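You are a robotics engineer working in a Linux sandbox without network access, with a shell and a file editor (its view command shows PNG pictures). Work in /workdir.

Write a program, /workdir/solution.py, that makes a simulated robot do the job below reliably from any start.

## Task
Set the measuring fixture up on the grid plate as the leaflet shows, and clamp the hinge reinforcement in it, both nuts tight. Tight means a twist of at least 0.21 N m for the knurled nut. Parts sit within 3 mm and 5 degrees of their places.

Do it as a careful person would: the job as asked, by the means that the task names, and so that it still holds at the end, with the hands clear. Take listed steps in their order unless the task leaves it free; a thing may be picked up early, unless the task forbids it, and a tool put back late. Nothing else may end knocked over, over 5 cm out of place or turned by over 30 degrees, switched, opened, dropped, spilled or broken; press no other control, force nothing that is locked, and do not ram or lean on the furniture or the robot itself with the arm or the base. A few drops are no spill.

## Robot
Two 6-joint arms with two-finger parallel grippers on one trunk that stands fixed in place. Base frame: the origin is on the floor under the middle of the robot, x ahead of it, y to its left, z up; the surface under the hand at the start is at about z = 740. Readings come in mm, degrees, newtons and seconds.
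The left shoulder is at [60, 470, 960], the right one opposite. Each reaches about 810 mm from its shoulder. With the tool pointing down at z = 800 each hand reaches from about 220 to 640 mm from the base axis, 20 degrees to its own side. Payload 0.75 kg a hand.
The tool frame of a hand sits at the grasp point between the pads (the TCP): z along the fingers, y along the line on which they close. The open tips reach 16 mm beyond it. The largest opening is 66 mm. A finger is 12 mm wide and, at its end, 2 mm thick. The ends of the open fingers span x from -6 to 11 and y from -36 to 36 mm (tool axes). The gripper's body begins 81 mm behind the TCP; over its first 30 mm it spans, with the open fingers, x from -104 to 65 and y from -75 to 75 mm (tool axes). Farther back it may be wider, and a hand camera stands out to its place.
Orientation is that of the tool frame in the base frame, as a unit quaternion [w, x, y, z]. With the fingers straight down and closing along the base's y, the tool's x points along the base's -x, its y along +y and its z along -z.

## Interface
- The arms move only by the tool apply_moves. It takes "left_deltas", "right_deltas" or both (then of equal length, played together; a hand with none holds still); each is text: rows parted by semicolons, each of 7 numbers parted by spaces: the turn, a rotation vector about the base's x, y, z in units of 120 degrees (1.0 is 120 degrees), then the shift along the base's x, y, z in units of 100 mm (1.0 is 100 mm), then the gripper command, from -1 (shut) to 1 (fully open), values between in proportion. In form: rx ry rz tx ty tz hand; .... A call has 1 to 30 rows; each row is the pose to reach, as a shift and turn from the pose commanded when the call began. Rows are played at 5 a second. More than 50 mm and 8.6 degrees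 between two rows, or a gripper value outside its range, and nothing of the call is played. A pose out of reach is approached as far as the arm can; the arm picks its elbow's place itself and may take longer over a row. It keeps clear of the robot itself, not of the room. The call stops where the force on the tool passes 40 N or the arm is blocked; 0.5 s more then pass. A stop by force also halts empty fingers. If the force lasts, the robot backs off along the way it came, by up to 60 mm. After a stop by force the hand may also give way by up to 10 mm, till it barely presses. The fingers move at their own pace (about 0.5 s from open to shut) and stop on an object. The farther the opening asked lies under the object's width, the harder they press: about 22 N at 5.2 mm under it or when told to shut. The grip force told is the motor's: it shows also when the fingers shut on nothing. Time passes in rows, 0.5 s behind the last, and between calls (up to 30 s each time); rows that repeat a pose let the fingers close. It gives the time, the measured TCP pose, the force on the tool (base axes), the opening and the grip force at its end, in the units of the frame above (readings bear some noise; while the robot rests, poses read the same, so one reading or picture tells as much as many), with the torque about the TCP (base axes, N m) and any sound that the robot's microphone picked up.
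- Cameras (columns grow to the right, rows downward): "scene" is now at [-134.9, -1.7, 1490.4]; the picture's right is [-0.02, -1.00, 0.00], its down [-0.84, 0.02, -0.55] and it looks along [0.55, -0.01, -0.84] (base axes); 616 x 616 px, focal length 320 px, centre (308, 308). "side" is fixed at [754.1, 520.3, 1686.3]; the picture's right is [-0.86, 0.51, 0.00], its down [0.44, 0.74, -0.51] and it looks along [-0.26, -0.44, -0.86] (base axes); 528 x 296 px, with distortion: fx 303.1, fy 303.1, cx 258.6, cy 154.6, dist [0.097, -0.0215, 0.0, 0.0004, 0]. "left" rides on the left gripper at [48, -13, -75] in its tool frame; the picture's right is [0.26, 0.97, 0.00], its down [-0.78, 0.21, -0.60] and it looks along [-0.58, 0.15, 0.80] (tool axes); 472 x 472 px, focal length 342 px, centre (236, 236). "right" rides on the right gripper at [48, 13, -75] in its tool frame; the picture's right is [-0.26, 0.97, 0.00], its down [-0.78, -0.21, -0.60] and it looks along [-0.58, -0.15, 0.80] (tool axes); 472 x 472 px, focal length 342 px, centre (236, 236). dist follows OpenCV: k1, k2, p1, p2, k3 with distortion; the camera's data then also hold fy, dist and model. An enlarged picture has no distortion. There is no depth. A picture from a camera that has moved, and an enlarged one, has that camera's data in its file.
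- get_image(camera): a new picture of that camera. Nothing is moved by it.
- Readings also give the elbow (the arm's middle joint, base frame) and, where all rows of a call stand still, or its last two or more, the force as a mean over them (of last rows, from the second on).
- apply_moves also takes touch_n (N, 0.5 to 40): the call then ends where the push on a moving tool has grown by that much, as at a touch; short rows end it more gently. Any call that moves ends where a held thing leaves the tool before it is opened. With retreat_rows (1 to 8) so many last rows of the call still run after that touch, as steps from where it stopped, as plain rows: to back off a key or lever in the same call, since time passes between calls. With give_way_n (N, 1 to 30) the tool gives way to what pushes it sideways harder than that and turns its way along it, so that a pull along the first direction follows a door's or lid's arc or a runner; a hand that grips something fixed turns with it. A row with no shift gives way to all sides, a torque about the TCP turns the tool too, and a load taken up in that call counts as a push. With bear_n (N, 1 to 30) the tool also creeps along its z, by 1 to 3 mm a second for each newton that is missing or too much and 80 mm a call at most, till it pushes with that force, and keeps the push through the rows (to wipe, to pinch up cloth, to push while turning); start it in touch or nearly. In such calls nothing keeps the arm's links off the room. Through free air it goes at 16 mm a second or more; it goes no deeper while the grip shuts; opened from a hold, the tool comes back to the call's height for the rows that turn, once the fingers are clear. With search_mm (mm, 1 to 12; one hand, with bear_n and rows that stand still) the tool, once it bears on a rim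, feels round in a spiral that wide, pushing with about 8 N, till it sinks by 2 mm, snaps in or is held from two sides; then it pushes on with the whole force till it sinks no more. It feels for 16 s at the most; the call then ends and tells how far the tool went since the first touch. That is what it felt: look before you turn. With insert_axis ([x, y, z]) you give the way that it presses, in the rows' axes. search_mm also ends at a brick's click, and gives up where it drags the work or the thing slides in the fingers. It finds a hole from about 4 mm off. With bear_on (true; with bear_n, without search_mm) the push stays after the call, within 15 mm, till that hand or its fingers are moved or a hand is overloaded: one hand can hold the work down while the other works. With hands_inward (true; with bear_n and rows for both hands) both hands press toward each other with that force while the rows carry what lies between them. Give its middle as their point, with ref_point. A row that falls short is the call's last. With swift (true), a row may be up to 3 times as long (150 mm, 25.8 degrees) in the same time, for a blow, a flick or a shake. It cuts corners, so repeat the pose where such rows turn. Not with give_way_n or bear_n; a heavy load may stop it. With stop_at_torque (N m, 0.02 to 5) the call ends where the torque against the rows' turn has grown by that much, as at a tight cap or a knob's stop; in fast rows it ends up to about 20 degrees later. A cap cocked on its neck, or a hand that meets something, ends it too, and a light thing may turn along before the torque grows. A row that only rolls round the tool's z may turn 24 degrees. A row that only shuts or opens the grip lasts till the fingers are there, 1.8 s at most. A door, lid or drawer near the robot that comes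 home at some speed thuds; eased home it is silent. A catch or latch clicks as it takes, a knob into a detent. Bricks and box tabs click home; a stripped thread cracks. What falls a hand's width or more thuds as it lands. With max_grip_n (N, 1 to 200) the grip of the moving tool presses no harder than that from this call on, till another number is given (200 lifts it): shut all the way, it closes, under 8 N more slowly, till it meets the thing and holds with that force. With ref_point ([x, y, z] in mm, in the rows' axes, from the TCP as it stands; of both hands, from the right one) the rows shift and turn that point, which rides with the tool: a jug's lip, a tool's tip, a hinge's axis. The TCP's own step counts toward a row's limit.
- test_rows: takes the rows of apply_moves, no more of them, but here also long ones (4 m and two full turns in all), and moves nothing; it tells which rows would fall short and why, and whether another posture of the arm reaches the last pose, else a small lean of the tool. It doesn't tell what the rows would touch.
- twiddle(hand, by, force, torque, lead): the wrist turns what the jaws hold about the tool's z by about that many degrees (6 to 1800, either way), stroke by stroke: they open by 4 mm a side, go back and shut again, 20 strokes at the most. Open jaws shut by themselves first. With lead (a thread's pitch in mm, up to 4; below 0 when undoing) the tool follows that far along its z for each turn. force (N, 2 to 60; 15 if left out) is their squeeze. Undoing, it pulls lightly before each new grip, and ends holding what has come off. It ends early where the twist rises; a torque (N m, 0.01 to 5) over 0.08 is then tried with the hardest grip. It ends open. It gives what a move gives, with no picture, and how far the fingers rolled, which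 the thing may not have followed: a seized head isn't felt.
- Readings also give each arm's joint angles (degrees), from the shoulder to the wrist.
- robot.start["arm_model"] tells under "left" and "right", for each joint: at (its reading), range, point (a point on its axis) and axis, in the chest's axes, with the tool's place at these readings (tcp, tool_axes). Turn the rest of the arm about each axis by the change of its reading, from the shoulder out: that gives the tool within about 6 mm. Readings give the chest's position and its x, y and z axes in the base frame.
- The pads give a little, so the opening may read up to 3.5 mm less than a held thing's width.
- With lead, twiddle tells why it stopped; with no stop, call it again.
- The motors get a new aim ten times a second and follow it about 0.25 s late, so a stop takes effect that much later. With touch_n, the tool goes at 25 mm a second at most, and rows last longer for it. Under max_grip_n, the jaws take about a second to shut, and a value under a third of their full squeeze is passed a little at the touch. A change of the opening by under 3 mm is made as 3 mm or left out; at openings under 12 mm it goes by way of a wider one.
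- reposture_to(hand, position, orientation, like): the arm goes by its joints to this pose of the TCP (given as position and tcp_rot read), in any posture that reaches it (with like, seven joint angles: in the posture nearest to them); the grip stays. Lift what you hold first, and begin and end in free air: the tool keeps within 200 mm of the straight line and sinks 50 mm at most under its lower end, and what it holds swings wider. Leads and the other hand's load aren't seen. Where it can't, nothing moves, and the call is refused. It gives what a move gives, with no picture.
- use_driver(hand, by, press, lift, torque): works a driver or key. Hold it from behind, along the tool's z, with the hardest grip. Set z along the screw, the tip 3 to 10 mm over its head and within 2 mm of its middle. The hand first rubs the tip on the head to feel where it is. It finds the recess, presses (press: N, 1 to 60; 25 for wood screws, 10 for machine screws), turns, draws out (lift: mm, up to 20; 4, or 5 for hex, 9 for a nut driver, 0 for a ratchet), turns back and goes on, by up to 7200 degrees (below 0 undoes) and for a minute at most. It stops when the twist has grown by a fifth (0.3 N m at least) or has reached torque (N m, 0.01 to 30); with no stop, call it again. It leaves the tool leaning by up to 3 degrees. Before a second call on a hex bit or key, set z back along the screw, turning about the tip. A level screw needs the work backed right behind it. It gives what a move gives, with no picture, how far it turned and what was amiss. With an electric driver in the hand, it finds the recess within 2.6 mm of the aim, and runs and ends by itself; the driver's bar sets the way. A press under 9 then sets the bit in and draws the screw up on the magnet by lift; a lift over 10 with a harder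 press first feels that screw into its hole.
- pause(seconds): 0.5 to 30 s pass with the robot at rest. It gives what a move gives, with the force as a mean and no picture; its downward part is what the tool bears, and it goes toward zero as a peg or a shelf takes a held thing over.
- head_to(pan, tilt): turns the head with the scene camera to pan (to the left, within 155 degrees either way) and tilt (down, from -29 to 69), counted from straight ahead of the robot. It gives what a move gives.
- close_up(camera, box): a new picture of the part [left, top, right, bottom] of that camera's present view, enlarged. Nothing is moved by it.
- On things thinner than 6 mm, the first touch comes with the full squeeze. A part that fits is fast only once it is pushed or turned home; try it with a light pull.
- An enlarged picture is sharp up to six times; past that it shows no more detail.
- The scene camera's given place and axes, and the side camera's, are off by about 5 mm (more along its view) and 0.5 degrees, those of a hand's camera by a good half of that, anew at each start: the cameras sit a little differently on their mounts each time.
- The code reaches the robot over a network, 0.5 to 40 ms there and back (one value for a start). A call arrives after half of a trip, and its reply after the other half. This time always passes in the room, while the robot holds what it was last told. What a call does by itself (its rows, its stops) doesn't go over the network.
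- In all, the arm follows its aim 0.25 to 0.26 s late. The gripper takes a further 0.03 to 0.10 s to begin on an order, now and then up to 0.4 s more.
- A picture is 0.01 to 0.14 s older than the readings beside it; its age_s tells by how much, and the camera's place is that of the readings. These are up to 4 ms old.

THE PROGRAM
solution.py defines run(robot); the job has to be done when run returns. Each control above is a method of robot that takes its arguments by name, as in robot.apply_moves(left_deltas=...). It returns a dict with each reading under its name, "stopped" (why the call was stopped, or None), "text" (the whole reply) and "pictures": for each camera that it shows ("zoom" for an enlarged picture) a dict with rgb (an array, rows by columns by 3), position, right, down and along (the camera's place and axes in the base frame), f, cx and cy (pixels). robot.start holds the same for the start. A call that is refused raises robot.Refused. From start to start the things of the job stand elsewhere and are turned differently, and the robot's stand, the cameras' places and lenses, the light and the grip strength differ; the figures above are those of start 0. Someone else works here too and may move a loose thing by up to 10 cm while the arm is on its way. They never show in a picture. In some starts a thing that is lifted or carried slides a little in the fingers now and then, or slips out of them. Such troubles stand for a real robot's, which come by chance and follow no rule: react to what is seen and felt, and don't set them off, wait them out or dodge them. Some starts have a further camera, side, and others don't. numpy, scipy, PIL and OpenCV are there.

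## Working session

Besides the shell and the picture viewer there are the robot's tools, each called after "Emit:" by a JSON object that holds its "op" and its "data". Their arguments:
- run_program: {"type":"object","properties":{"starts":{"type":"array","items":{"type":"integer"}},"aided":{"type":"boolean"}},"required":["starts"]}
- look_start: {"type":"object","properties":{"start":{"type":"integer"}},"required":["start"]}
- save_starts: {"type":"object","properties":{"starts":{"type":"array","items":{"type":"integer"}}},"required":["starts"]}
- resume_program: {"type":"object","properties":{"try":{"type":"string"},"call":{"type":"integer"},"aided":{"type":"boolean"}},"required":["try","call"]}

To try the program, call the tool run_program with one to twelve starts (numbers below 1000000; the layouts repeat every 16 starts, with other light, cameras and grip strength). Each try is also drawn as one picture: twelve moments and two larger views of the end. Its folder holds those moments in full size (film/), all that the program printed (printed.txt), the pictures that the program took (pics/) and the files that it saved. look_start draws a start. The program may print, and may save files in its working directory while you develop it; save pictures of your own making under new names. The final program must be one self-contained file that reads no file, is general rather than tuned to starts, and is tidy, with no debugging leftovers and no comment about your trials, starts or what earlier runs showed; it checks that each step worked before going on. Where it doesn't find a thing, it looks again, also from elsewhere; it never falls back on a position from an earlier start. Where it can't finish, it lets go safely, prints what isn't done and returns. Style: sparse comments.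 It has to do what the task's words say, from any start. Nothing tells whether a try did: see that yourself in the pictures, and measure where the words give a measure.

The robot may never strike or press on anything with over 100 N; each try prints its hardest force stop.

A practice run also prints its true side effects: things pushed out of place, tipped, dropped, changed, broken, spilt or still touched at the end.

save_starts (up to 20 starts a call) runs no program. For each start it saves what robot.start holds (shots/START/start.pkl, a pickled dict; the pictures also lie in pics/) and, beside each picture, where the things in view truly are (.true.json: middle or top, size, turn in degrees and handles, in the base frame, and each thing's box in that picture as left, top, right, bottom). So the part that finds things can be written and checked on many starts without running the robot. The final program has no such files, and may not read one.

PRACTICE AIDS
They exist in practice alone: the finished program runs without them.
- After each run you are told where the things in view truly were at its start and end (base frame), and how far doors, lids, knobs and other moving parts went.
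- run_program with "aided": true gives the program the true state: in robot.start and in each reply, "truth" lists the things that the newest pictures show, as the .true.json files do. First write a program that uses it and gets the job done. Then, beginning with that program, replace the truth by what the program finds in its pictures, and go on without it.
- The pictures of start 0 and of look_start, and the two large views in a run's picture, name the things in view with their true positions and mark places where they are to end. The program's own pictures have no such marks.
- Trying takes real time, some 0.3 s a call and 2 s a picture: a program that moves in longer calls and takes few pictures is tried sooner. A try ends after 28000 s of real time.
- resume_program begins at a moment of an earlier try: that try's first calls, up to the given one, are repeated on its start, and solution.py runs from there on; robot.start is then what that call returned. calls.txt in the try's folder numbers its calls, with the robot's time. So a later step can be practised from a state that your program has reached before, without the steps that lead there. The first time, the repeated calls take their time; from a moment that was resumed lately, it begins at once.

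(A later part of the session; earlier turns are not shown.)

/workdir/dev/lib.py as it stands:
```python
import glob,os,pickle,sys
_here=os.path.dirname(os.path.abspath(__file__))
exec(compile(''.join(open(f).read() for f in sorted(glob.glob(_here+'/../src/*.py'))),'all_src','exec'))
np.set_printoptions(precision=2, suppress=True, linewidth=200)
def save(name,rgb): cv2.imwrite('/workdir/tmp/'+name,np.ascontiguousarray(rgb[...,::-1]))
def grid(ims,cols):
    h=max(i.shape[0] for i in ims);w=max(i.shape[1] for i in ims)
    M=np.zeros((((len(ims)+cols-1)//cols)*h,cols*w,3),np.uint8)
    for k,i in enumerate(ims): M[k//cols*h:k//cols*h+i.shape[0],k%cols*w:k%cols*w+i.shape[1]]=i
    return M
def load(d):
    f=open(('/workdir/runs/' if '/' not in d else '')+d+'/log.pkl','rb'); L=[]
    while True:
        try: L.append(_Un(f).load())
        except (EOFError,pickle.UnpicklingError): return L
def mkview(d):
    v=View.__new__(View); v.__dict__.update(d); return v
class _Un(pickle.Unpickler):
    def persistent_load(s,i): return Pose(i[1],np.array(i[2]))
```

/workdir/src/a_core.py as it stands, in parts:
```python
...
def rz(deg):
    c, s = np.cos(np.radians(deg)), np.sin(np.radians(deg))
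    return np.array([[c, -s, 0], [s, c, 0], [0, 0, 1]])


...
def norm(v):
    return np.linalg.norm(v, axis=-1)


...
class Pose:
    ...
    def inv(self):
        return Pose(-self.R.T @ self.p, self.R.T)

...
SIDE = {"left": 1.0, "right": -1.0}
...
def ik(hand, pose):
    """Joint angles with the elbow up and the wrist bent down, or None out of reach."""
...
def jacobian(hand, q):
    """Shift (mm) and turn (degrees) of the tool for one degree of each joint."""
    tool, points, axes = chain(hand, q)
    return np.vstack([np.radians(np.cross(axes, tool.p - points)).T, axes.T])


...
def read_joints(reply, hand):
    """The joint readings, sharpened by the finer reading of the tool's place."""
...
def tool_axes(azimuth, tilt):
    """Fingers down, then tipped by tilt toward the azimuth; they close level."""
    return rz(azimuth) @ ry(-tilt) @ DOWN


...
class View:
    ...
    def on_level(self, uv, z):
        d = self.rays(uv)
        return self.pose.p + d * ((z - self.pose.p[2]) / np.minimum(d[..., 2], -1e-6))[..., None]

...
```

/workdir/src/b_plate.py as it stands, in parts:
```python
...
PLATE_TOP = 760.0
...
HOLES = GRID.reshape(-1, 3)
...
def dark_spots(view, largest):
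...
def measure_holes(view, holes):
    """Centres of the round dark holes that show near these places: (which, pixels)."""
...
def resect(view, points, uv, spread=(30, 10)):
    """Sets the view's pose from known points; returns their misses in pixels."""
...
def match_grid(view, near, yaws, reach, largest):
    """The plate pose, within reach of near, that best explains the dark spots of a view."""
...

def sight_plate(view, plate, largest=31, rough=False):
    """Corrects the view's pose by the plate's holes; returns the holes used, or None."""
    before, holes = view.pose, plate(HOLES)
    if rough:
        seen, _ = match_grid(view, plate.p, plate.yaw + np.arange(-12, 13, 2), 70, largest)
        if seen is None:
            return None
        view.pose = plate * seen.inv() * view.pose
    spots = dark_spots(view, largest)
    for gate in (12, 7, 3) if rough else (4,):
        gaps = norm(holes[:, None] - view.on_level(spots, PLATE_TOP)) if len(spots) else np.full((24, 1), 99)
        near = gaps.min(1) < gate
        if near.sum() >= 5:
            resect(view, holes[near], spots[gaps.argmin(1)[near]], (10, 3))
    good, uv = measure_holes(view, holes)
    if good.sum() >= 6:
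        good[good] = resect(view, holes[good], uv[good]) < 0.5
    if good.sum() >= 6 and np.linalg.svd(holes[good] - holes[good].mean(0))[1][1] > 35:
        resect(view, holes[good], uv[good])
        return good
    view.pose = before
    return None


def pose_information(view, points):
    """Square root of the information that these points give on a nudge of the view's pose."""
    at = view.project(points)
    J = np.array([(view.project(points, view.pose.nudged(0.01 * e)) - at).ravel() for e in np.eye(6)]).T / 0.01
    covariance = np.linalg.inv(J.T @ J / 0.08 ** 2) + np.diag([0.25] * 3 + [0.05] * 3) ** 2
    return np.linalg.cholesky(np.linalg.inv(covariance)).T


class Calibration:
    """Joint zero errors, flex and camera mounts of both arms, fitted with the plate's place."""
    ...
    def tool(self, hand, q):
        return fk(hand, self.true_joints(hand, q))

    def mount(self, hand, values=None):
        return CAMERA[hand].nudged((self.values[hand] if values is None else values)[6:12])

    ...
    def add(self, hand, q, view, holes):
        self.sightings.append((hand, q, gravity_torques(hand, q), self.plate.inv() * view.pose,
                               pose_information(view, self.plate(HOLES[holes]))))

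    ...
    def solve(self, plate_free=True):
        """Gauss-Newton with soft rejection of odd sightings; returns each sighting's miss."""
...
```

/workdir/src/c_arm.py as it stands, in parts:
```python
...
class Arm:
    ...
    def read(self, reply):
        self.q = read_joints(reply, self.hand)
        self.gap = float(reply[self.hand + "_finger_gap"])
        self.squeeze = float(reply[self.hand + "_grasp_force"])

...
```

Emit:
{"op": "run_program", "data": {"starts": [0,1,4,7,9,10,11,12,13,15], "aided": true}}

```text
start 0: the program ran to its end; ended at 140 s after 88 calls; force stops 0; side effects: none; picture: runs/007_start0/film.png
truly, at the start (base frame, mm): short gold column middle [726.0, 355.0, 762.0], turned 174.0 degrees; locating pin middle [376.0, 129.0, 757.0], turned -74.0 degrees; short gold column middle [688.0, 270.0, 762.0], turned 30.0 degrees; rest pad middle [588.0, 386.0, 750.0], turned 179.0 degrees; tall blue column middle [542.0, 159.0, 772.0], turned -159.0 degrees; locating pin middle [432.0, 390.0, 757.0], turned -25.0 degrees; tall blue column middle [518.0, 214.0, 772.0], turned -121.0 degrees; rest pad middle [413.0, 14.0, 750.0], turned 127.0 degrees; reference sphere middle [281.0, 221.0, 776.0], turned -102.0 degrees; reference sphere middle [278.0, 139.0, 776.0], turned -32.0 degrees; hinge reinforcement middle [580.0, -472.0, 755.0], turned 84.0 degrees; short black spacer middle [392.0, -200.0, 761.0], turned -140.0 degrees; clamp finger middle [463.0, -251.0, 745.0], turned 115.0 degrees; long white spacer middle [283.0, -97.0, 771.0], turned -120.0 degrees; clamp finger middle [721.0, -328.0, 745.0], turned -61.0 degrees; knurled nut middle [484.0, -372.0, 748.0], turned 100.0 degrees
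truly, at the end (base frame, mm): short gold column middle [726.0, 355.0, 762.0], turned 174.0 degrees; locating pin middle [376.0, 129.0, 757.0], turned -74.0 degrees; short gold column middle [688.0, 270.0, 762.0], turned 30.0 degrees; rest pad middle [588.0, 386.0, 750.0], turned 179.0 degrees; tall blue column middle [542.0, 159.0, 772.0], turned -159.0 degrees; locating pin middle [432.0, 390.0, 757.0], turned -25.0 degrees; tall blue column middle [518.0, 214.0, 772.0], turned -121.0 degrees; rest pad middle [413.0, 14.0, 750.0], turned 127.0 degrees; reference sphere middle [281.0, 221.0, 776.0], turned -102.0 degrees; reference sphere middle [278.0, 139.0, 776.0], turned -32.0 degrees; hinge reinforcement middle [580.0, -472.0, 755.0], turned 84.0 degrees; short black spacer middle [392.0, -200.0, 761.0], turned -140.0 degrees; clamp finger middle [463.0, -251.0, 745.0], turned 115.0 degrees; long white spacer middle [283.0, -97.0, 771.0], turned -120.0 degrees; clamp finger middle [721.0, -328.0, 745.0], turned -61.0 degrees; knurled nut middle [484.0, -372.0, 748.0], turned 100.0 degrees
[532.46 -19.61 760.  ] 0.0 29.798591589977278 0.25434017181396484
left 19 20/0.8 19/1.0 19/0.4 19/0.8 22/0.5 19/0.8 22/0.6 17/1.7 21/1.2

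right 23 20/0.6 22/0.3 21/2.0 22/1.2 21/2.1 21/2.7 18/1.9 18/2.3 17/1.4

[1.6 2.3 1.7 1.4 1.7 1.6 1.3 1.6 1.4 1.4 1.8 2.5 2.6 1.9 2.2 1.8 2.2 1.4] [531.07 -34.61 760.  ] -0.46885183253850204 140.1 88 150.94056940078735

start 1: the program ran to its end; ended at 146 s after 89 calls; force stops 0; side effects: none; picture: runs/007_start1/film.png
truly, at the start (base frame, mm): short gold column middle [260.0, 504.0, 762.0], turned 70.0 degrees; locating pin middle [514.0, 607.0, 757.0], turned -169.0 degrees; short gold column middle [508.0, 438.0, 762.0], turned -88.0 degrees; rest pad middle [395.0, 191.0, 750.0], turned 44.0 degrees; tall blue column middle [738.0, 509.0, 772.0], turned 49.0 degrees; locating pin middle [401.0, 444.0, 757.0], turned 1.0 degrees; tall blue column middle [690.0, 478.0, 772.0], turned -82.0 degrees; rest pad middle [358.0, 186.0, 750.0], turned -144.0 degrees; reference sphere middle [710.0, 316.0, 776.0], turned -170.0 degrees; reference sphere middle [697.0, 263.0, 776.0], turned -135.0 degrees; hinge reinforcement middle [626.0, -122.0, 755.0], turned -14.0 degrees; short black spacer middle [381.0, 87.0, 761.0], turned 73.0 degrees; clamp finger middle [394.0, -171.0, 745.0], turned -23.0 degrees; long white spacer middle [641.0, 49.0, 771.0], turned 156.0 degrees; clamp finger middle [364.0, -87.0, 745.0], turned -140.0 degrees; knurled nut middle [476.0, -244.0, 748.0], turned 94.0 degrees
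truly, at the end (base frame, mm): short gold column middle [260.0, 504.0, 762.0], turned 70.0 degrees; locating pin middle [514.0, 607.0, 757.0], turned -169.0 degrees; short gold column middle [508.0, 438.0, 762.0], turned -88.0 degrees; rest pad middle [395.0, 191.0, 750.0], turned 44.0 degrees; tall blue column middle [738.0, 509.0, 772.0], turned 49.0 degrees; locating pin middle [401.0, 444.0, 757.0], turned 1.0 degrees; tall blue column middle [690.0, 478.0, 772.0], turned -82.0 degrees; rest pad middle [358.0, 186.0, 750.0], turned -144.0 degrees; reference sphere middle [710.0, 316.0, 776.0], turned -170.0 degrees; reference sphere middle [697.0, 263.0, 776.0], turned -135.0 degrees; hinge reinforcement middle [626.0, -122.0, 755.0], turned -14.0 degrees; short black spacer middle [381.0, 87.0, 761.0], turned 73.0 degrees; clamp finger middle [394.0, -171.0, 745.0], turned -23.0 degrees; long white spacer middle [641.0, 49.0, 771.0], turned 156.0 degrees; clamp finger middle [364.0, -87.0, 745.0], turned -140.0 degrees; knurled nut middle [476.0, -244.0, 748.0], turned 94.0 degrees
[525.94 168.5  760.  ] 0.0 28.808507352189018 0.14577436447143555
left 36 19/1.3 22/0.2 none none 16/2.5 none 16/2.7 19/2.7 none

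right 5 16/0.5 19/2.1 21/2.4 21/1.4 21/0.7 21/1.5 21/1.5 20/6.1 21/1.0

[3.2 7.2 4.6 4.6 4.4 1.1 3.2 2.3 1.1 0.6 1.5 2.  4.8 1. ] [528.56 166.22 760.  ] -0.18435975103576524 146.0 89 155.1174178123474

start 4: the program crashed; ended at 48 s after 34 calls; force stops 0; side effects: none; picture: runs/007_start4/film.png
truly, at the start (base frame, mm): short gold column middle [350.0, 186.0, 762.0], turned -73.0 degrees; locating pin middle [422.0, 358.0, 757.0], turned 78.0 degrees; short gold column middle [285.0, 149.0, 762.0], turned 173.0 degrees; rest pad middle [689.0, 399.0, 750.0], turned -43.0 degrees; tall blue column middle [470.0, 571.0, 772.0], turned -116.0 degrees; locating pin middle [648.0, 164.0, 757.0], turned 163.0 degrees; tall blue column middle [513.0, 324.0, 751.0], turned -77.0 degrees; rest pad middle [512.0, 519.0, 750.0], turned 119.0 degrees; reference sphere middle [275.0, 457.0, 776.0], turned 150.0 degrees; reference sphere middle [363.0, 448.0, 776.0], turned 17.0 degrees; hinge reinforcement middle [716.0, -296.0, 755.0], turned -123.0 degrees; short black spacer middle [546.0, -200.0, 761.0], turned -115.0 degrees; clamp finger middle [357.0, -278.0, 745.0], turned -114.0 degrees; long white spacer middle [699.0, 107.0, 771.0], turned -33.0 degrees; clamp finger middle [563.0, -380.0, 745.0], turned -161.0 degrees; knurled nut middle [328.0, -412.0, 748.0], turned 154.0 degrees
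truly, at the end (base frame, mm): short gold column middle [350.0, 186.0, 762.0], turned -73.0 degrees; locating pin middle [422.0, 358.0, 757.0], turned 78.0 degrees; short gold column middle [285.0, 149.0, 762.0], turned 173.0 degrees; rest pad middle [689.0, 399.0, 750.0], turned -43.0 degrees; tall blue column middle [470.0, 571.0, 772.0], turned -116.0 degrees; locating pin middle [648.0, 164.0, 757.0], turned 163.0 degrees; tall blue column middle [513.0, 324.0, 751.0], turned -77.0 degrees; rest pad middle [512.0, 519.0, 750.0], turned 119.0 degrees; reference sphere middle [275.0, 457.0, 776.0], turned 150.0 degrees; reference sphere middle [363.0, 448.0, 776.0], turned 17.0 degrees; hinge reinforcement middle [716.0, -296.0, 755.0], turned -123.0 degrees; short black spacer middle [546.0, -200.0, 761.0], turned -115.0 degrees; clamp finger middle [357.0, -278.0, 745.0], turned -114.0 degrees; long white spacer middle [699.0, 107.0, 771.0], turned -33.0 degrees; clamp finger middle [563.0, -380.0, 745.0], turned -161.0 degrees; knurled nut middle [328.0, -412.0, 748.0], turned 154.0 degrees
[517.84  75.   760.  ] 0.0 27.223824590436934 0.12844610214233398
left 30 17/1.4 22/1.8 none none 22/2.1 22/8.2 20/4.0 17/3.8 22/7.8
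Traceback (most recent call last):
  File "solution.py", line 669, in run
    q=ik(h,Pose([480,200,930],tool_axes(-30,30))); up=arm.joints(arm.tool.raised(50)); arm.follow(joint_line(h,arm.q,up)+joint_line(h,up,q))
                                                                                                  ~~~~~~~~~~^^^^^^^^^^^^
  File "solution.py", line 439, in joint_line
    probe = [fk(hand, start + (goal - start) * t) for t in np.linspace(0, 1, 7)]
                               ~~~~~^~~~~~~
TypeError: unsupported operand type(s) for -: 'NoneType' and 'float'

start 7: the program ran to its end; ended at 150 s after 90 calls; force stops 0; side effects: none; picture: runs/007_start7/film.png
truly, at the start (base frame, mm): short gold column middle [583.0, 333.0, 762.0], turned 53.0 degrees; locating pin middle [404.0, 155.0, 757.0], turned 178.0 degrees; short gold column middle [369.0, -181.0, 762.0], turned 138.0 degrees; rest pad middle [701.0, 249.0, 750.0], turned -106.0 degrees; tall blue column middle [556.0, 70.0, 772.0], turned -27.0 degrees; locating pin middle [408.0, -77.0, 757.0], turned -143.0 degrees; tall blue column middle [326.0, -40.0, 772.0], turned 150.0 degrees; rest pad middle [400.0, 323.0, 750.0], turned 42.0 degrees; reference sphere middle [682.0, -97.0, 776.0], turned 131.0 degrees; reference sphere middle [306.0, 209.0, 776.0], turned 143.0 degrees; hinge reinforcement middle [621.0, -490.0, 755.0], turned 106.0 degrees; short black spacer middle [485.0, -617.0, 761.0], turned 39.0 degrees; clamp finger middle [351.0, -269.0, 745.0], turned -17.0 degrees; long white spacer middle [401.0, -335.0, 771.0], turned -33.0 degrees; clamp finger middle [421.0, -498.0, 745.0], turned 51.0 degrees; knurled nut middle [606.0, -318.0,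 748.0], turned -148.0 degrees
truly, at the end (base frame, mm): short gold column middle [583.0, 333.0, 762.0], turned 53.0 degrees; locating pin middle [404.0, 155.0, 757.0], turned 178.0 degrees; short gold column middle [369.0, -181.0, 762.0], turned 138.0 degrees; tall blue column middle [556.0, 70.0, 772.0], turned -27.0 degrees; locating pin middle [408.0, -77.0, 757.0], turned -143.0 degrees; tall blue column middle [326.0, -40.0, 772.0], turned 150.0 degrees; rest pad middle [400.0, 323.0, 750.0], turned 42.0 degrees; reference sphere middle [682.0, -97.0, 776.0], turned 131.0 degrees; reference sphere middle [306.0, 209.0, 776.0], turned 143.0 degrees; hinge reinforcement middle [621.0, -490.0, 755.0], turned 106.0 degrees; short black spacer middle [485.0, -617.0, 761.0], turned 39.0 degrees; clamp finger middle [351.0, -269.0, 745.0], turned -17.0 degrees; long white spacer middle [401.0, -335.0, 771.0], turned -33.0 degrees; clamp finger middle [421.0, -498.0, 745.0], turned 51.0 degrees; knurled nut middle [606.0, -318.0, 748.0], turned -148.0 degrees; knurled nut middle [518.0, -386.0, 748.0], turned 49.0 degrees
[ 527.17 -125.56  760.  ] 0.0 30.443610321226018 0.13242650032043457
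left 9 20/0.7 16/0.4 18/0.7 22/0.5 19/0.7 22/1.8 19/1.0 18/0.8 21/1.3

right 33 21/0.1 22/0.4 21/0.8 21/1.3 22/1.9 22/2.1 22/3.0 22/1.4 20/1.9

[1.3 1.4 1.5 1.2 1.8 1.2 0.9 1.  1.6 2.2 2.1 1.5 1.2 2.2 2.1 3.1 1.3 1.9] [ 533.66 -130.84  760.  ] 0.11791783833366702 150.4 90 161.18310403823853

start 9: the program ran to its end; ended at 141 s after 87 calls; force stops 0; side effects: none; picture: runs/007_start9/film.png
truly, at the start (base frame, mm): short gold column middle [266.0, 361.0, 762.0], turned 75.0 degrees; locating pin middle [479.0, 145.0, 757.0], turned 49.0 degrees; short gold column middle [410.0, 152.0, 762.0], turned -116.0 degrees; rest pad middle [696.0, 294.0, 750.0], turned 157.0 degrees; tall blue column middle [785.0, 306.0, 772.0], turned -24.0 degrees; locating pin middle [670.0, 70.0, 757.0], turned -28.0 degrees; tall blue column middle [366.0, 246.0, 772.0], turned -104.0 degrees; rest pad middle [566.0, 421.0, 750.0], turned 88.0 degrees; reference sphere middle [517.0, 251.0, 776.0], turned -122.0 degrees; reference sphere middle [619.0, 396.0, 751.0], turned -178.0 degrees; hinge reinforcement middle [705.0, -381.0, 755.0], turned 58.0 degrees; short black spacer middle [337.0, -156.0, 761.0], turned -11.0 degrees; clamp finger middle [338.0, -475.0, 745.0], turned 100.0 degrees; long white spacer middle [554.0, -323.0, 771.0], turned 5.0 degrees; clamp finger middle [372.0, -425.0, 745.0], turned -93.0 degrees; knurled nut middle [269.0, -170.0, 748.0], turned 117.0 degrees
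truly, at the end (base frame, mm): short gold column middle [266.0, 361.0, 762.0], turned 75.0 degrees; locating pin middle [479.0, 145.0, 757.0], turned 49.0 degrees; short gold column middle [410.0, 152.0, 762.0], turned -116.0 degrees; rest pad middle [696.0, 294.0, 750.0], turned 157.0 degrees; tall blue column middle [785.0, 306.0, 772.0], turned -24.0 degrees; locating pin middle [670.0, 70.0, 757.0], turned -28.0 degrees; tall blue column middle [366.0, 246.0, 772.0], turned -104.0 degrees; rest pad middle [566.0, 421.0, 750.0], turned 88.0 degrees; reference sphere middle [517.0, 251.0, 776.0], turned -122.0 degrees; reference sphere middle [619.0, 396.0, 751.0], turned -178.0 degrees; hinge reinforcement middle [705.0, -381.0, 755.0], turned 58.0 degrees; short black spacer middle [337.0, -156.0, 761.0], turned -11.0 degrees; clamp finger middle [338.0, -475.0, 745.0], turned 100.0 degrees; long white spacer middle [554.0, -323.0, 771.0], turned 5.0 degrees; clamp finger middle [372.0, -425.0, 745.0], turned -93.0 degrees; knurled nut middle [269.0, -170.0, 748.0], turned 117.0 degrees
[520.99 -38.84 760.  ] 0.0 27.490494218897688 0.13455986976623535
left 18 21/0.1 21/0.9 20/0.6 18/0.9 22/0.7 20/1.2 21/1.5 18/2.4 22/3.0

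right 26 20/0.7 19/0.7 19/2.3 19/1.7 22/4.1 22/1.3 21/3.0 18/1.3 18/1.3

[2.2 3.4 3.3 1.3 3.5 1.7 2.6 1.8 2.9 1.7 1.3 2.9 2.4 5.6 1.5 3.2 1.6 1.3] [536.7  -29.18 760.  ] -0.01863120924751421 141.0 87 151.19668436050415

start 10: the program ran to its end; ended at 138 s after 86 calls; force stops 0; side effects: none; picture: runs/007_start10/film.png
truly, at the start (base frame, mm): short gold column middle [393.0, 181.0, 762.0], turned -122.0 degrees; locating pin middle [484.0, 533.0, 757.0], turned -169.0 degrees; short gold column middle [681.0, 177.0, 762.0], turned -30.0 degrees; rest pad middle [679.0, 478.0, 750.0], turned 150.0 degrees; tall blue column middle [281.0, 367.0, 772.0], turned -116.0 degrees; locating pin middle [358.0, 277.0, 757.0], turned 100.0 degrees; tall blue column middle [676.0, 213.0, 751.0], turned -78.0 degrees; rest pad middle [497.0, 487.0, 750.0], turned -86.0 degrees; reference sphere middle [547.0, 514.0, 776.0], turned -175.0 degrees; reference sphere middle [732.0, 369.0, 776.0], turned -109.0 degrees; hinge reinforcement middle [733.0, -243.0, 755.0], turned 160.0 degrees; short black spacer middle [341.0, -45.0, 761.0], turned -54.0 degrees; clamp finger middle [488.0, -268.0, 745.0], turned 105.0 degrees; long white spacer middle [554.0, -290.0, 771.0], turned -130.0 degrees; clamp finger middle [376.0, -233.0, 745.0], turned -125.0 degrees; knurled nut middle [478.0, -115.0, 748.0], turned -102.0 degrees
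truly, at the end (base frame, mm): short gold column middle [393.0, 181.0, 762.0], turned -122.0 degrees; locating pin middle [484.0, 533.0, 757.0], turned -169.0 degrees; short gold column middle [681.0, 177.0, 762.0], turned -30.0 degrees; rest pad middle [679.0, 478.0, 750.0], turned 150.0 degrees; tall blue column middle [281.0, 367.0, 772.0], turned -116.0 degrees; locating pin middle [358.0, 277.0, 757.0], turned 100.0 degrees; tall blue column middle [676.0, 213.0, 751.0], turned -78.0 degrees; rest pad middle [497.0, 487.0, 750.0], turned -86.0 degrees; reference sphere middle [547.0, 514.0, 776.0], turned -175.0 degrees; reference sphere middle [732.0, 369.0, 776.0], turned -109.0 degrees; hinge reinforcement middle [733.0, -243.0, 755.0], turned 160.0 degrees; short black spacer middle [341.0, -45.0, 761.0], turned -54.0 degrees; clamp finger middle [488.0, -268.0, 745.0], turned 105.0 degrees; long white spacer middle [554.0, -290.0, 771.0], turned -130.0 degrees; clamp finger middle [376.0, -233.0, 745.0], turned -125.0 degrees; knurled nut middle [478.0, -115.0, 748.0], turned -102.0 degrees
[540.33  74.99 760.  ] 0.0 27.73131205963589 0.16541552543640137
left 28 21/0.7 19/0.4 13/0.8 22/0.9 14/1.2 17/1.1 17/1.2 21/0.5 16/0.8

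right 13 21/0.1 16/2.1 none none none none none none none

[1.  1.8 1.4 1.4 1.1 1.4 1.2 0.6 0.9 2.1 2.1] [530.89  70.56 760.  ] -0.09716541052525385 137.6 86 141.34792709350586

start 11: the program ran to its end; ended at 140 s after 83 calls; force stops 0; side effects: none; picture: runs/007_start11/film.png
truly, at the start (base frame, mm): short gold column middle [671.0, 314.0, 762.0], turned 149.0 degrees; locating pin middle [401.0, 75.0, 757.0], turned 137.0 degrees; short gold column middle [514.0, 274.0, 762.0], turned -118.0 degrees; rest pad middle [499.0, 134.0, 750.0], turned 118.0 degrees; tall blue column middle [346.0, 61.0, 772.0], turned -130.0 degrees; locating pin middle [414.0, 189.0, 757.0], turned -2.0 degrees; tall blue column middle [667.0, -153.0, 751.0], turned 102.0 degrees; rest pad middle [364.0, 194.0, 750.0], turned -167.0 degrees; reference sphere middle [683.0, 76.0, 776.0], turned -142.0 degrees; reference sphere middle [394.0, -44.0, 776.0], turned 68.0 degrees; hinge reinforcement middle [735.0, -505.0, 755.0], turned 72.0 degrees; short black spacer middle [495.0, -603.0, 761.0], turned 13.0 degrees; clamp finger middle [466.0, -498.0, 745.0], turned -128.0 degrees; long white spacer middle [541.0, -394.0, 771.0], turned 62.0 degrees; clamp finger middle [633.0, -439.0, 745.0], turned 2.0 degrees; knurled nut middle [591.0, -355.0, 748.0], turned -104.0 degrees
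truly, at the end (base frame, mm): short gold column middle [671.0, 314.0, 762.0], turned 149.0 degrees; locating pin middle [401.0, 75.0, 757.0], turned 137.0 degrees; short gold column middle [514.0, 274.0, 762.0], turned -118.0 degrees; rest pad middle [499.0, 134.0, 750.0], turned 118.0 degrees; tall blue column middle [346.0, 61.0, 772.0], turned -130.0 degrees; locating pin middle [414.0, 189.0, 757.0], turned -2.0 degrees; tall blue column middle [667.0, -153.0, 751.0], turned 102.0 degrees; rest pad middle [364.0, 194.0, 750.0], turned -167.0 degrees; reference sphere middle [683.0, 76.0, 776.0], turned -142.0 degrees; reference sphere middle [394.0, -44.0, 776.0], turned 68.0 degrees; hinge reinforcement middle [735.0, -505.0, 755.0], turned 72.0 degrees; short black spacer middle [495.0, -603.0, 761.0], turned 13.0 degrees; clamp finger middle [466.0, -498.0, 745.0], turned -128.0 degrees; long white spacer middle [541.0, -394.0, 771.0], turned 62.0 degrees; clamp finger middle [633.0, -439.0, 745.0], turned 2.0 degrees; knurled nut middle [591.0, -355.0, 748.0], turned -104.0 degrees
[ 536.58 -126.16  760.  ] 0.0 27.20503530481917 0.11632370948791504
left 9 21/0.0 16/0.2 17/0.8 21/0.9 17/1.4 21/1.3 15/1.3 22/1.5 20/1.2

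right 33 22/0.1 22/4.3 19/1.8 none none 22/3.9 22/4.4 21/4.0 11/8.2

[2.5 2.6 5.1 5.2 2.4 2.1 4.6 3.2 2.4 4.9 4.4 5.  5.9 4.4 4.5 8. ] [ 532.53 -135.15  760.  ] -0.5958016391136789 139.7 83 134.62820959091187

start 12: the program ran to its end; ended at 139 s after 88 calls; force stops 0; side effects: none; picture: runs/007_start12/film.png
truly, at the start (base frame, mm): short gold column middle [742.0, 401.0, 762.0], turned -72.0 degrees; locating pin middle [423.0, 152.0, 757.0], turned 122.0 degrees; short gold column middle [371.0, 108.0, 751.0], turned -89.0 degrees; rest pad middle [497.0, 268.0, 750.0], turned 44.0 degrees; tall blue column middle [267.0, 183.0, 772.0], turned 84.0 degrees; locating pin middle [363.0, 46.0, 757.0], turned -116.0 degrees; tall blue column middle [576.0, 433.0, 772.0], turned 48.0 degrees; rest pad middle [397.0, 391.0, 750.0], turned -95.0 degrees; reference sphere middle [394.0, 343.0, 776.0], turned 12.0 degrees; reference sphere middle [670.0, 115.0, 776.0], turned -146.0 degrees; hinge reinforcement middle [631.0, -261.0, 755.0], turned 101.0 degrees; short black spacer middle [371.0, -186.0, 761.0], turned 23.0 degrees; clamp finger middle [314.0, -235.0, 745.0], turned -82.0 degrees; long white spacer middle [430.0, -310.0, 771.0], turned -163.0 degrees; clamp finger middle [561.0, -444.0, 745.0], turned 81.0 degrees; knurled nut middle [485.0, -302.0, 748.0], turned 158.0 degrees
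truly, at the end (base frame, mm): short gold column middle [742.0, 401.0, 762.0], turned -72.0 degrees; locating pin middle [423.0, 152.0, 757.0], turned 122.0 degrees; short gold column middle [371.0, 108.0, 751.0], turned -89.0 degrees; tall blue column middle [267.0, 183.0, 772.0], turned 84.0 degrees; locating pin middle [363.0, 46.0, 757.0], turned -116.0 degrees; tall blue column middle [576.0, 433.0, 772.0], turned 48.0 degrees; rest pad middle [397.0, 391.0, 750.0], turned -95.0 degrees; reference sphere middle [394.0, 343.0, 776.0], turned 12.0 degrees; reference sphere middle [670.0, 115.0, 776.0], turned -146.0 degrees; hinge reinforcement middle [631.0, -261.0, 755.0], turned 101.0 degrees; short black spacer middle [371.0, -186.0, 761.0], turned 23.0 degrees; clamp finger middle [314.0, -235.0, 745.0], turned -82.0 degrees; long white spacer middle [430.0, -310.0, 771.0], turned -163.0 degrees; clamp finger middle [561.0, -444.0, 745.0], turned 81.0 degrees; knurled nut middle [485.0, -302.0, 748.0], turned 158.0 degrees; knurled nut middle [573.0, -497.0, 748.0], turned -82.0 degrees
[537.8  -33.49 760.  ] 0.0 28.66987314404954 0.14083600044250488
left 16 21/0.6 19/0.9 16/0.6 18/1.7 18/1.5 20/2.3 19/2.0 18/4.6 20/3.0

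right 26 21/0.1 22/1.0 none 22/6.0 none 9/5.3 22/4.3 17/3.5 21/3.6

[2.4 3.8 3.4 3.7 6.5 4.3 3.5 4.7 3.3 1.7 5.9 6.9 6.5 3.1 4.4 3.6] [531.64 -27.44 760.  ] 0.34088248011660177 138.8 88 136.22056889533997

start 13: the program crashed; ended at 48 s after 34 calls; force stops 0; side effects: none; picture: runs/007_start13/film.png
truly, at the start (base frame, mm): short gold column middle [520.0, 416.0, 762.0], turned 35.0 degrees; locating pin middle [358.0, 202.0, 749.0], turned 88.0 degrees; short gold column middle [331.0, 342.0, 762.0], turned 61.0 degrees; rest pad middle [449.0, 243.0, 750.0], turned -47.0 degrees; tall blue column middle [499.0, 252.0, 751.0], turned -4.0 degrees; locating pin middle [701.0, 401.0, 757.0], turned 115.0 degrees; tall blue column middle [471.0, 512.0, 772.0], turned -33.0 degrees; rest pad middle [658.0, 193.0, 750.0], turned -31.0 degrees; reference sphere middle [565.0, 497.0, 776.0], turned 30.0 degrees; reference sphere middle [516.0, 508.0, 776.0], turned 103.0 degrees; hinge reinforcement middle [634.0, -326.0, 755.0], turned 172.0 degrees; short black spacer middle [418.0, -138.0, 761.0], turned 98.0 degrees; clamp finger middle [533.0, -189.0, 745.0], turned 38.0 degrees; long white spacer middle [353.0, 30.0, 771.0], turned -59.0 degrees; clamp finger middle [284.0, -81.0, 745.0], turned 122.0 degrees; knurled nut middle [509.0, -434.0, 748.0], turned 0.0 degrees
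truly, at the end (base frame, mm): short gold column middle [520.0, 416.0, 762.0], turned 35.0 degrees; locating pin middle [358.0, 202.0, 749.0], turned 88.0 degrees; short gold column middle [331.0, 342.0, 762.0], turned 61.0 degrees; rest pad middle [449.0, 243.0, 750.0], turned -47.0 degrees; tall blue column middle [499.0, 252.0, 751.0], turned -4.0 degrees; locating pin middle [701.0, 401.0, 757.0], turned 115.0 degrees; tall blue column middle [471.0, 512.0, 772.0], turned -33.0 degrees; rest pad middle [658.0, 193.0, 750.0], turned -31.0 degrees; reference sphere middle [565.0, 497.0, 776.0], turned 30.0 degrees; reference sphere middle [516.0, 508.0, 776.0], turned 103.0 degrees; hinge reinforcement middle [634.0, -326.0, 755.0], turned 172.0 degrees; short black spacer middle [418.0, -138.0, 761.0], turned 98.0 degrees; clamp finger middle [533.0, -189.0, 745.0], turned 38.0 degrees; long white spacer middle [353.0, 30.0, 771.0], turned -59.0 degrees; clamp finger middle [284.0, -81.0, 745.0], turned 122.0 degrees; knurled nut middle [509.0, -434.0, 748.0], turned 0.0 degrees
[525.3   73.49 760.  ] 0.0 29.712143021681744 0.1634972095489502
left 30 20/0.7 19/0.5 19/0.4 22/0.7 22/1.3 22/1.1 21/1.7 19/1.4 22/2.2
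Traceback (most recent call last):
  File "solution.py", line 669, in run
    q=ik(h,Pose([480,200,930],tool_axes(-30,30))); up=arm.joints(arm.tool.raised(50)); arm.follow(joint_line(h,arm.q,up)+joint_line(h,up,q))
                                                                                                  ~~~~~~~~~~^^^^^^^^^^^^
  File "solution.py", line 439, in joint_line
    probe = [fk(hand, start + (goal - start) * t) for t in np.linspace(0, 1, 7)]
                               ~~~~~^~~~~~~
TypeError: unsupported operand type(s) for -: 'NoneType' and 'float'

start 15: the program ran to its end; ended at 150 s after 89 calls; force stops 0; side effects: none; picture: runs/007_start15/film.png
truly, at the start (base frame, mm): short gold column middle [289.0, 102.0, 762.0], turned -33.0 degrees; locating pin middle [389.0, 105.0, 757.0], turned -80.0 degrees; short gold column middle [378.0, 15.0, 762.0], turned 59.0 degrees; rest pad middle [676.0, 204.0, 750.0], turned -110.0 degrees; tall blue column middle [620.0, 310.0, 772.0], turned -5.0 degrees; locating pin middle [350.0, -29.0, 757.0], turned 70.0 degrees; tall blue column middle [503.0, 314.0, 772.0], turned 86.0 degrees; rest pad middle [584.0, 57.0, 750.0], turned -65.0 degrees; reference sphere middle [312.0, 258.0, 776.0], turned -92.0 degrees; reference sphere middle [478.0, 43.0, 776.0], turned 178.0 degrees; hinge reinforcement middle [669.0, -484.0, 755.0], turned -66.0 degrees; short black spacer middle [333.0, -564.0, 761.0], turned 160.0 degrees; clamp finger middle [460.0, -344.0, 745.0], turned -32.0 degrees; long white spacer middle [344.0, -156.0, 771.0], turned -40.0 degrees; clamp finger middle [325.0, -280.0, 745.0], turned 86.0 degrees; knurled nut middle [670.0, -299.0, 748.0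], turned 85.0 degrees
truly, at the end (base frame, mm): short gold column middle [289.0, 102.0, 762.0], turned -33.0 degrees; locating pin middle [389.0, 105.0, 757.0], turned -80.0 degrees; short gold column middle [378.0, 15.0, 762.0], turned 59.0 degrees; rest pad middle [676.0, 204.0, 750.0], turned -110.0 degrees; tall blue column middle [620.0, 310.0, 772.0], turned -5.0 degrees; locating pin middle [350.0, -29.0, 757.0], turned 70.0 degrees; tall blue column middle [503.0, 314.0, 772.0], turned 86.0 degrees; rest pad middle [584.0, 57.0, 750.0], turned -65.0 degrees; reference sphere middle [312.0, 258.0, 776.0], turned -92.0 degrees; reference sphere middle [478.0, 43.0, 776.0], turned 178.0 degrees; hinge reinforcement middle [669.0, -484.0, 755.0], turned -66.0 degrees; short black spacer middle [333.0, -564.0, 761.0], turned 160.0 degrees; clamp finger middle [460.0, -344.0, 745.0], turned -32.0 degrees; long white spacer middle [344.0, -156.0, 771.0], turned -40.0 degrees; clamp finger middle [325.0, -280.0, 745.0], turned 86.0 degrees; knurled nut middle [670.0, -299.0, 748.0], turned 85.0 degrees
[ 526.79 -134.95  760.  ] 0.0 29.30952188921837 0.14428186416625977
left 9 20/0.4 19/0.3 20/0.8 22/0.7 18/0.8 21/0.5 22/1.3 21/0.8 21/1.2

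right 33 22/0.1 18/2.1 20/2.3 18/1.9 none 22/2.8 22/2.3 22/5.3 21/5.5

[1.7 1.1 2.8 2.2 1.3 0.6 3.1 1.4 2.  3.1 4.3 3.5 2.9 4.2 3.3 4.9 5.4] [ 527.15 -134.01  760.  ] -0.09723172942736044 150.1 89 152.8863968849182
```

```bash
cd /workdir/dev; cat > v4.py <<'E'
from lib import *
np.set_printoptions(precision=2,suppress=True,linewidth=200)
W=[];H=[]
for d in sorted(glob.glob('/workdir/runs/007*')):
    L=load(d); w=np.array([l[3] for l in L if l[0]=='note' and l[1]=='wander']); h=np.array([l[3] for l in L if l[0]=='note' and l[1]=='hold'])
    if len(w):
        J=jacobian('left',ik('left',Pose([480,200,930],tool_axes(-30,30)))); Rr=rz(30)
        c=w@J.T; c[:,:3]=c[:,:3]@Rr.T; c[:,3:]=c[:,3:]@Rr.T
        print(d[-7:],'mean',w.mean(0),'sd',w.std(0),'cart sd',c.std(0),'hold step',np.diff(h,axis=0).std(0)); W.append(c-c.mean(0))
W=np.array(W); print('lag1',(W[:,1:]*W[:,:-1]).mean((0,1))/(W**2).mean((0,1)),'lag2',(W[:,2:]*W[:,:-2]).mean((0,1))/(W**2).mean((0,1)))
print(W[0])
E
python3 v4.py; cat > v5.py <<'E'
from lib import *
ims=[]
for d,ks in (('007_start10',(10,11,12)),('007_start1',(2,3,5)),('007_start11',(12,17))):
    V=[mkview(l[2]) for l in load(d) if l[0]=='view' and l[1][0]=='cal']
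    ims+=[V[k].rgb for k in ks]
save('a.png',grid(ims,4))
E
python3 v5.py
```

```text
_start0 mean [ 0.13 -0.09  0.28  0.05  0.    0.31] sd [0.11 0.11 0.25 0.21 0.28 0.27] cart sd [0.8  0.66 1.57 0.11 0.15 0.09] hold step [0.01 0.   0.02 0.01 0.01 0.02]
_start1 mean [-0.05  0.09  0.16  0.17  0.1   0.08] sd [0.08 0.17 0.25 0.14 0.2  0.22] cart sd [0.92 0.58 1.06 0.1  0.21 0.1 ] hold step [0.   0.01 0.01 0.01 0.01 0.  ]
start10 mean [ 0.07 -0.17  0.24 -0.05  0.1   0.29] sd [0.15 0.19 0.32 0.25 0.32 0.27] cart sd [0.88 0.96 1.34 0.12 0.15 0.09] hold step [0.01 0.02 0.02 0.01 0.03 0.  ]
start11 mean [ 0.12 -0.15  0.46 -0.   -0.15  0.43] sd [0.12 0.24 0.28 0.23 0.2  0.25] cart sd [1.16 0.73 0.99 0.13 0.11 0.08] hold step [0.   0.01 0.02 0.01 0.05 0.04]
start12 mean [ 0.12  0.06  0.24 -0.03 -0.02  0.37] sd [0.15 0.16 0.23 0.23 0.2  0.31] cart sd [0.75 1.04 1.01 0.12 0.15 0.1 ] hold step [0.01 0.01 0.01 0.02 0.04 0.03]
start15 mean [0.07 0.02 0.06 0.12 0.13 0.28] sd [0.09 0.08 0.14 0.21 0.14 0.19] cart sd [0.4  0.86 0.71 0.14 0.11 0.07] hold step [0.01 0.01 0.01 0.01 0.02 0.03]
_start7 mean [ 0.12 -0.14  0.36  0.09 -0.01  0.26] sd [0.14 0.17 0.23 0.21 0.25 0.24] cart sd [0.84 1.17 1.05 0.15 0.14 0.06] hold step [0.01 0.02 0.02 0.02 0.02 0.  ]
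_start9 mean [-0.05 -0.02  0.18  0.18  0.04  0.14] sd [0.17 0.22 0.38 0.23 0.39 0.26] cart sd [1.15 1.07 1.57 0.12 0.12 0.07] hold step [0.01 0.01 0.   0.01 0.02 0.02]
lag1 [ 0.02  0.16  0.15  0.16  0.18 -0.08] lag2 [-0.07 -0.12  0.04  0.01  0.28 -0.11]
[[ 1.27  0.3   3.73  0.15 -0.04 -0.04]
 [-0.61 -0.8  -0.17  0.02 -0.08  0.06]
 [ 0.83 -0.4   1.84  0.18 -0.2  -0.04]
 [ 0.37 -0.8   0.03 -0.04  0.03  0.07]
 [ 0.24 -0.27 -0.26 -0.01 -0.17  0.01]
 [-0.28 -0.43 -1.12 -0.02 -0.02  0.  ]
 [ 0.05  1.24 -1.76  0.15 -0.06 -0.2 ]
 [ 0.01 -0.08 -0.08 -0.14  0.22  0.01]
 [ 0.95  0.54 -0.38  0.04 -0.05 -0.04]
 [-1.8  -0.45 -2.5  -0.21  0.39  0.21]
 [-0.51  1.16 -0.48 -0.11  0.05 -0.07]
 [-0.52 -0.02  1.15  0.   -0.06  0.03]]
```

View /workdir/tmp/a.png

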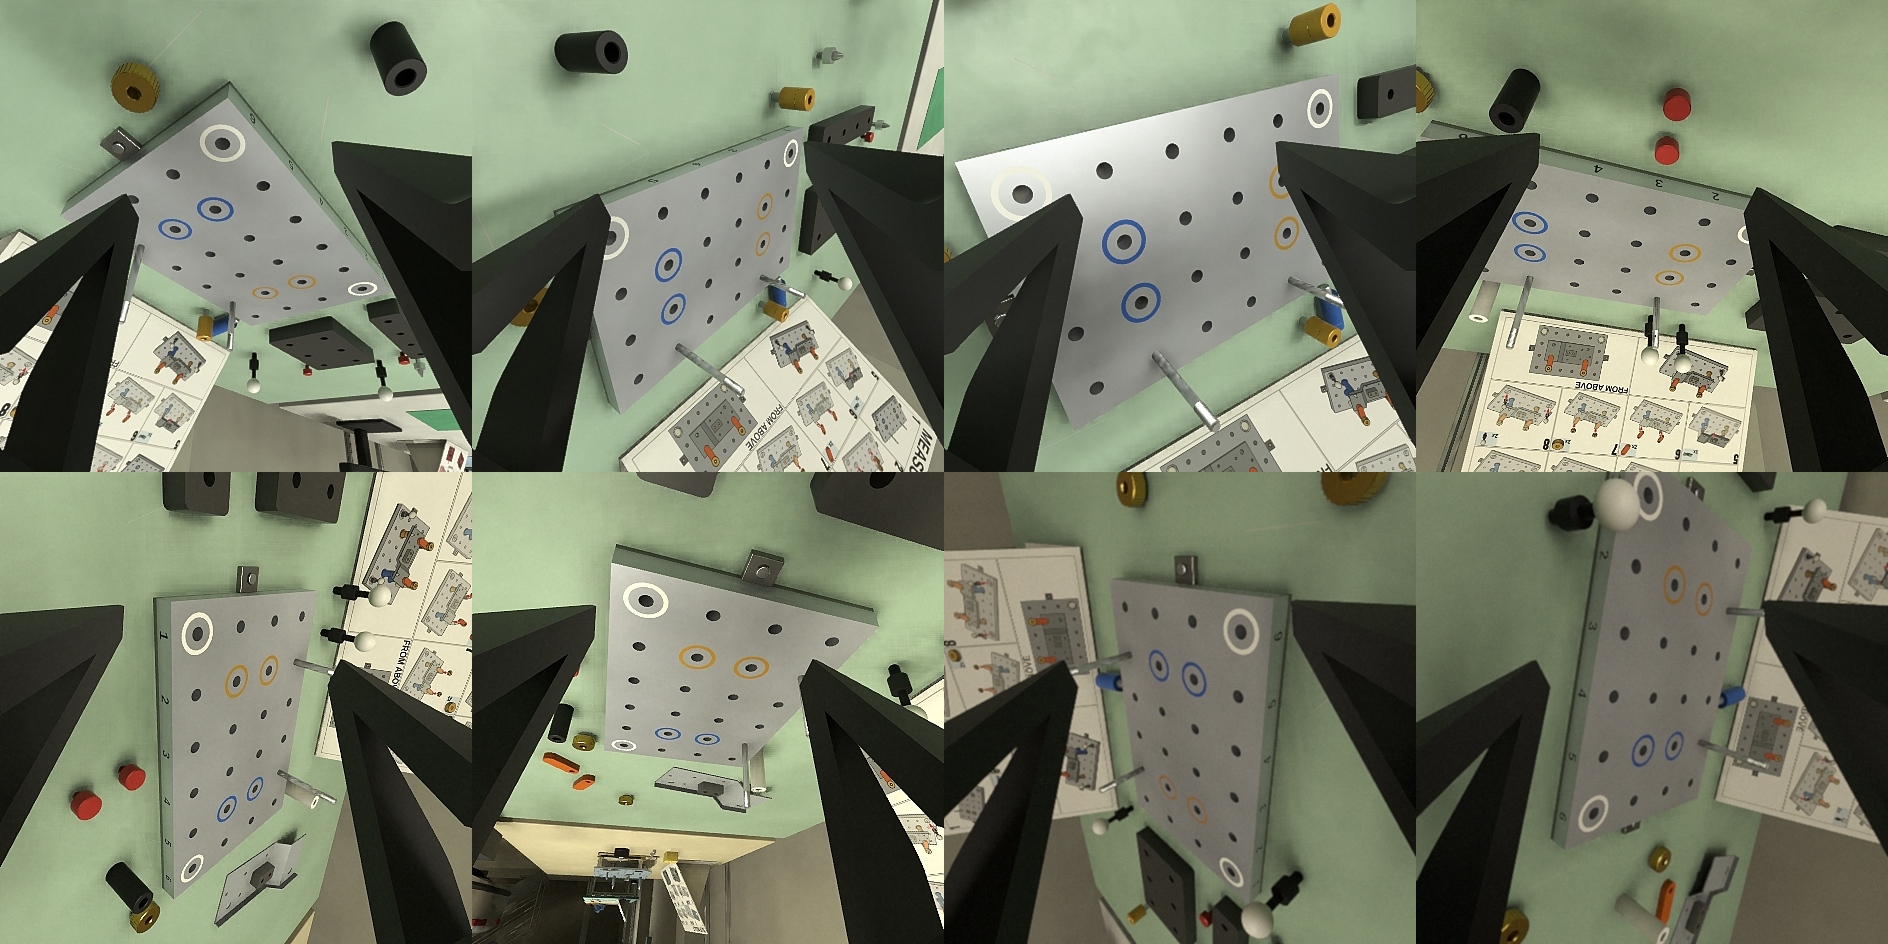

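```bash
cd /workdir; python3 - <<'E'
s=open('src/b_plate.py').read()
a=s.index("def sight_plate"); b=s.index("def pose_information")
s=s[:a]+'''def sight_plate(view, plate, off=4.0):
    """Corrects the view's pose, which may be off by so many mm, by the plate's holes.

    Returns the holes used, or None."""
    before, holes = view.pose, plate(HOLES)
    largest = int(np.clip(16 * view.f / norm(holes - view.pose.p).min(), 15, 71)) | 1
    if off > 20:
        seen, _ = match_grid(view, plate.p, plate.yaw + np.arange(-10, 11, 2), off, largest)
        view.pose = plate * (seen or plate).inv() * view.pose
    spots = dark_spots(view, largest)
    for gate in (20, 12, 7, 3) if off > 4 else (4,):
        gaps = norm(holes[:, None] - view.on_level(spots, PLATE_TOP)) if len(spots) else np.full((24, 1), 99)
        near = gaps.min(1) < gate
        if near.sum() >= 5:
            resect(view, holes[near], spots[gaps.argmin(1)[near]], (10, 3))
    good, uv = measure_holes(view, holes)
    if good.sum() >= 6:
        good[good] = resect(view, holes[good], uv[good]) < 0.5
    if good.sum() >= 6 and np.linalg.svd(holes[good] - holes[good].mean(0))[1][1] > 35:
        resect(view, holes[good], uv[good])
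        return good
    view.pose = before
    return None


'''+s[b:]
open('src/b_plate.py','w').write(s)
E
cd dev; cat > cal7.py <<'E'
from lib import *
import time
out={}
for d in sorted(glob.glob('/workdir/runs/00[67]*')):
    L=load(d); z=[mkview(l[2]) for l in L if l[0]=='view' and l[1]=='plate'][0]
    plate,s=match_grid(z,np.array([530,0,760.]),np.arange(-6,7,2),220,21); cal=Calibration(plate); o=[]; S=[]; prev={}
    for l in L:
        if l[0] in('apply_moves','reposture_to'):
            for h in SIDE:
                q=read_joints(l[2],h)
                if h not in prev or abs(q-prev[h][0]).max()>.5: prev[h]=(q,np.sign(q-prev[h][0]) if h in prev else 0*q)
        if l[0]=='view' and l[1][0]=='cal':
            _,h,q,_=l[1]; v=mkview(l[2]); v.pose=cal.tool(h,q)*cal.mount(h); p0=v.pose
            g=sight_plate(v,cal.plate,70 if len([s for s in cal.sightings if s[0]==h])<2 else 15)
            if g is None or g.sum()<8: o.append('none'); continue
            cal.add(h,q,v,g); o.append('%.0f'%norm(p0.p-v.pose.p)); cal.solve(); S.append(cal.sightings[-1]+(prev[h][1],))
    r=cal.solve(); print(d[-7:],*o,'| rms',np.sqrt((r**2).mean()).round(1),cal.plate.p[:2],round(cal.plate.yaw,2))
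    out[d]=(S,cal.values,cal.plate.p,cal.plate.yaw)
    print('   ',cal.values['right'])
pickle.dump({k:([(s[0],s[1],s[2],s[3].p,s[3].R,s[4],s[5]) for s in v[0]],)+v[1:] for k,v in out.items()},open('/workdir/tmp/cal7.pkl','wb'))
E
time python3 cal7.py
```

```text
start14 15 4 1 1 0 0 1 0 0 16 4 4 3 4 3 3 1 1 | rms 5.1 [533.43 -82.64] -0.43
    [-1.73 -0.23 -0.12  3.98 -0.46 -1.25 -1.83 -0.36 -0.97 -0.06 -0.12 -0.07 -0.02  0.13  0.17 -0.34]
_start2 15 5 2 2 1 1 2 1 1 12 3 2 1 1 1 1 1 1 | rms 3.7 [531.62  70.76] -0.18
    [-1.45 -0.27 -0.2   3.99  0.54  2.66  1.29  0.47  0.82 -0.15  0.13  0.12  0.02  0.03  0.04 -0.12]
_start0 13 2 2 0 0 0 0 1 1 9 2 1 2 1 1 1 1 0 | rms 1.8 [531.07 -34.6 ] -0.47
    [-0.24  0.03 -0.21 -0.52  0.74 -1.95 -1.58  0.58  0.96 -0.53  0.07  0.05 -0.01  0.07  0.28  0.02]
_start1 7 3 3 2 2 3 1 2 3 8 2 4 1 0 0 0 3 1 | rms 5.2 [528.77 165.12] -0.15
    [-0.4  -0.07 -0.22 -0.35  1.52  1.02 -0.42  1.2   0.69  0.14 -0.03  0.   -0.    0.19  0.11 -0.18]
start10 4 3 1 1 0 0 0 0 0 13 3 2 2 3 1 1 2 1 | rms 3.3 [528.17  65.54] -0.5
    [ 0.69  0.06  0.26 -3.37  1.49 -0.83  1.94 -0.27 -7.55 -0.04  0.02 -0.04 -0.   -0.04  0.21  0.22]
start11 11 2 1 1 1 0 0 0 0 11 4 4 1 4 2 3 2 1 | rms 4.6 [ 532.41 -134.67] -0.64
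    [-1.27 -0.43 -0.27  2.15  0.24  2.66  0.02  0.54  1.62  0.19  0.21  0.21  0.03  0.12  0.33  0.15]
start12 13 5 2 0 0 1 1 2 1 8 3 4 4 2 2 2 1 2 | rms 4.7 [531.57 -27.98] 0.36
    [ 1.16  0.16  0.13 -2.58 -1.19  1.38 -1.82  2.76  0.62 -0.6  -0.01  0.06  0.   -0.06 -0.06  0.33]
start13 13 3 1 1 1 0 1 0 1 | rms 1.7 [530.1   64.43] -0.3
    [0. 0. 0. 0. 0. 0. 0. 0. 0. 0. 0. 0. 0. 0. 0. 0.]
start15 7 2 1 1 1 0 1 0 0 5 5 3 1 2 1 1 2 2 | rms 3.2 [ 527.24 -133.95] -0.09
    [ 0.9   0.24 -0.1  -3.62  1.25 -0.27  0.16 -3.78  2.16 -0.16 -0.27 -0.21 -0.01 -0.01  0.19  0.03]
_start4 15 4 1 1 4 3 2 2 2 | rms 6.3 [525.07  75.15] 0.08
    [0. 0. 0. 0. 0. 0. 0. 0. 0. 0. 0. 0. 0. 0. 0. 0.]
_start7 6 3 0 1 0 1 0 0 0 6 5 0 1 1 1 1 1 1 | rms 1.7 [ 533.66 -130.84] 0.12
    [ 0.69  0.2  -0.36 -1.88 -0.96  2.27  2.03 -1.67 -0.23  0.25 -0.25 -0.2  -0.    0.06  0.16 -0.05]
_start9 21 3 3 1 1 1 1 1 1 5 1 3 2 3 0 2 1 0 | rms 2.7 [536.59 -29.32] -0.03
    [ 0.47  0.25 -0.24 -1.03 -1.48  1.14  0.2  -0.27  0.01 -0.05  0.19  0.16 -0.01 -0.04  0.33  0.19]
real	0m16.471s
user	0m16.428s
sys	0m0.187s
```

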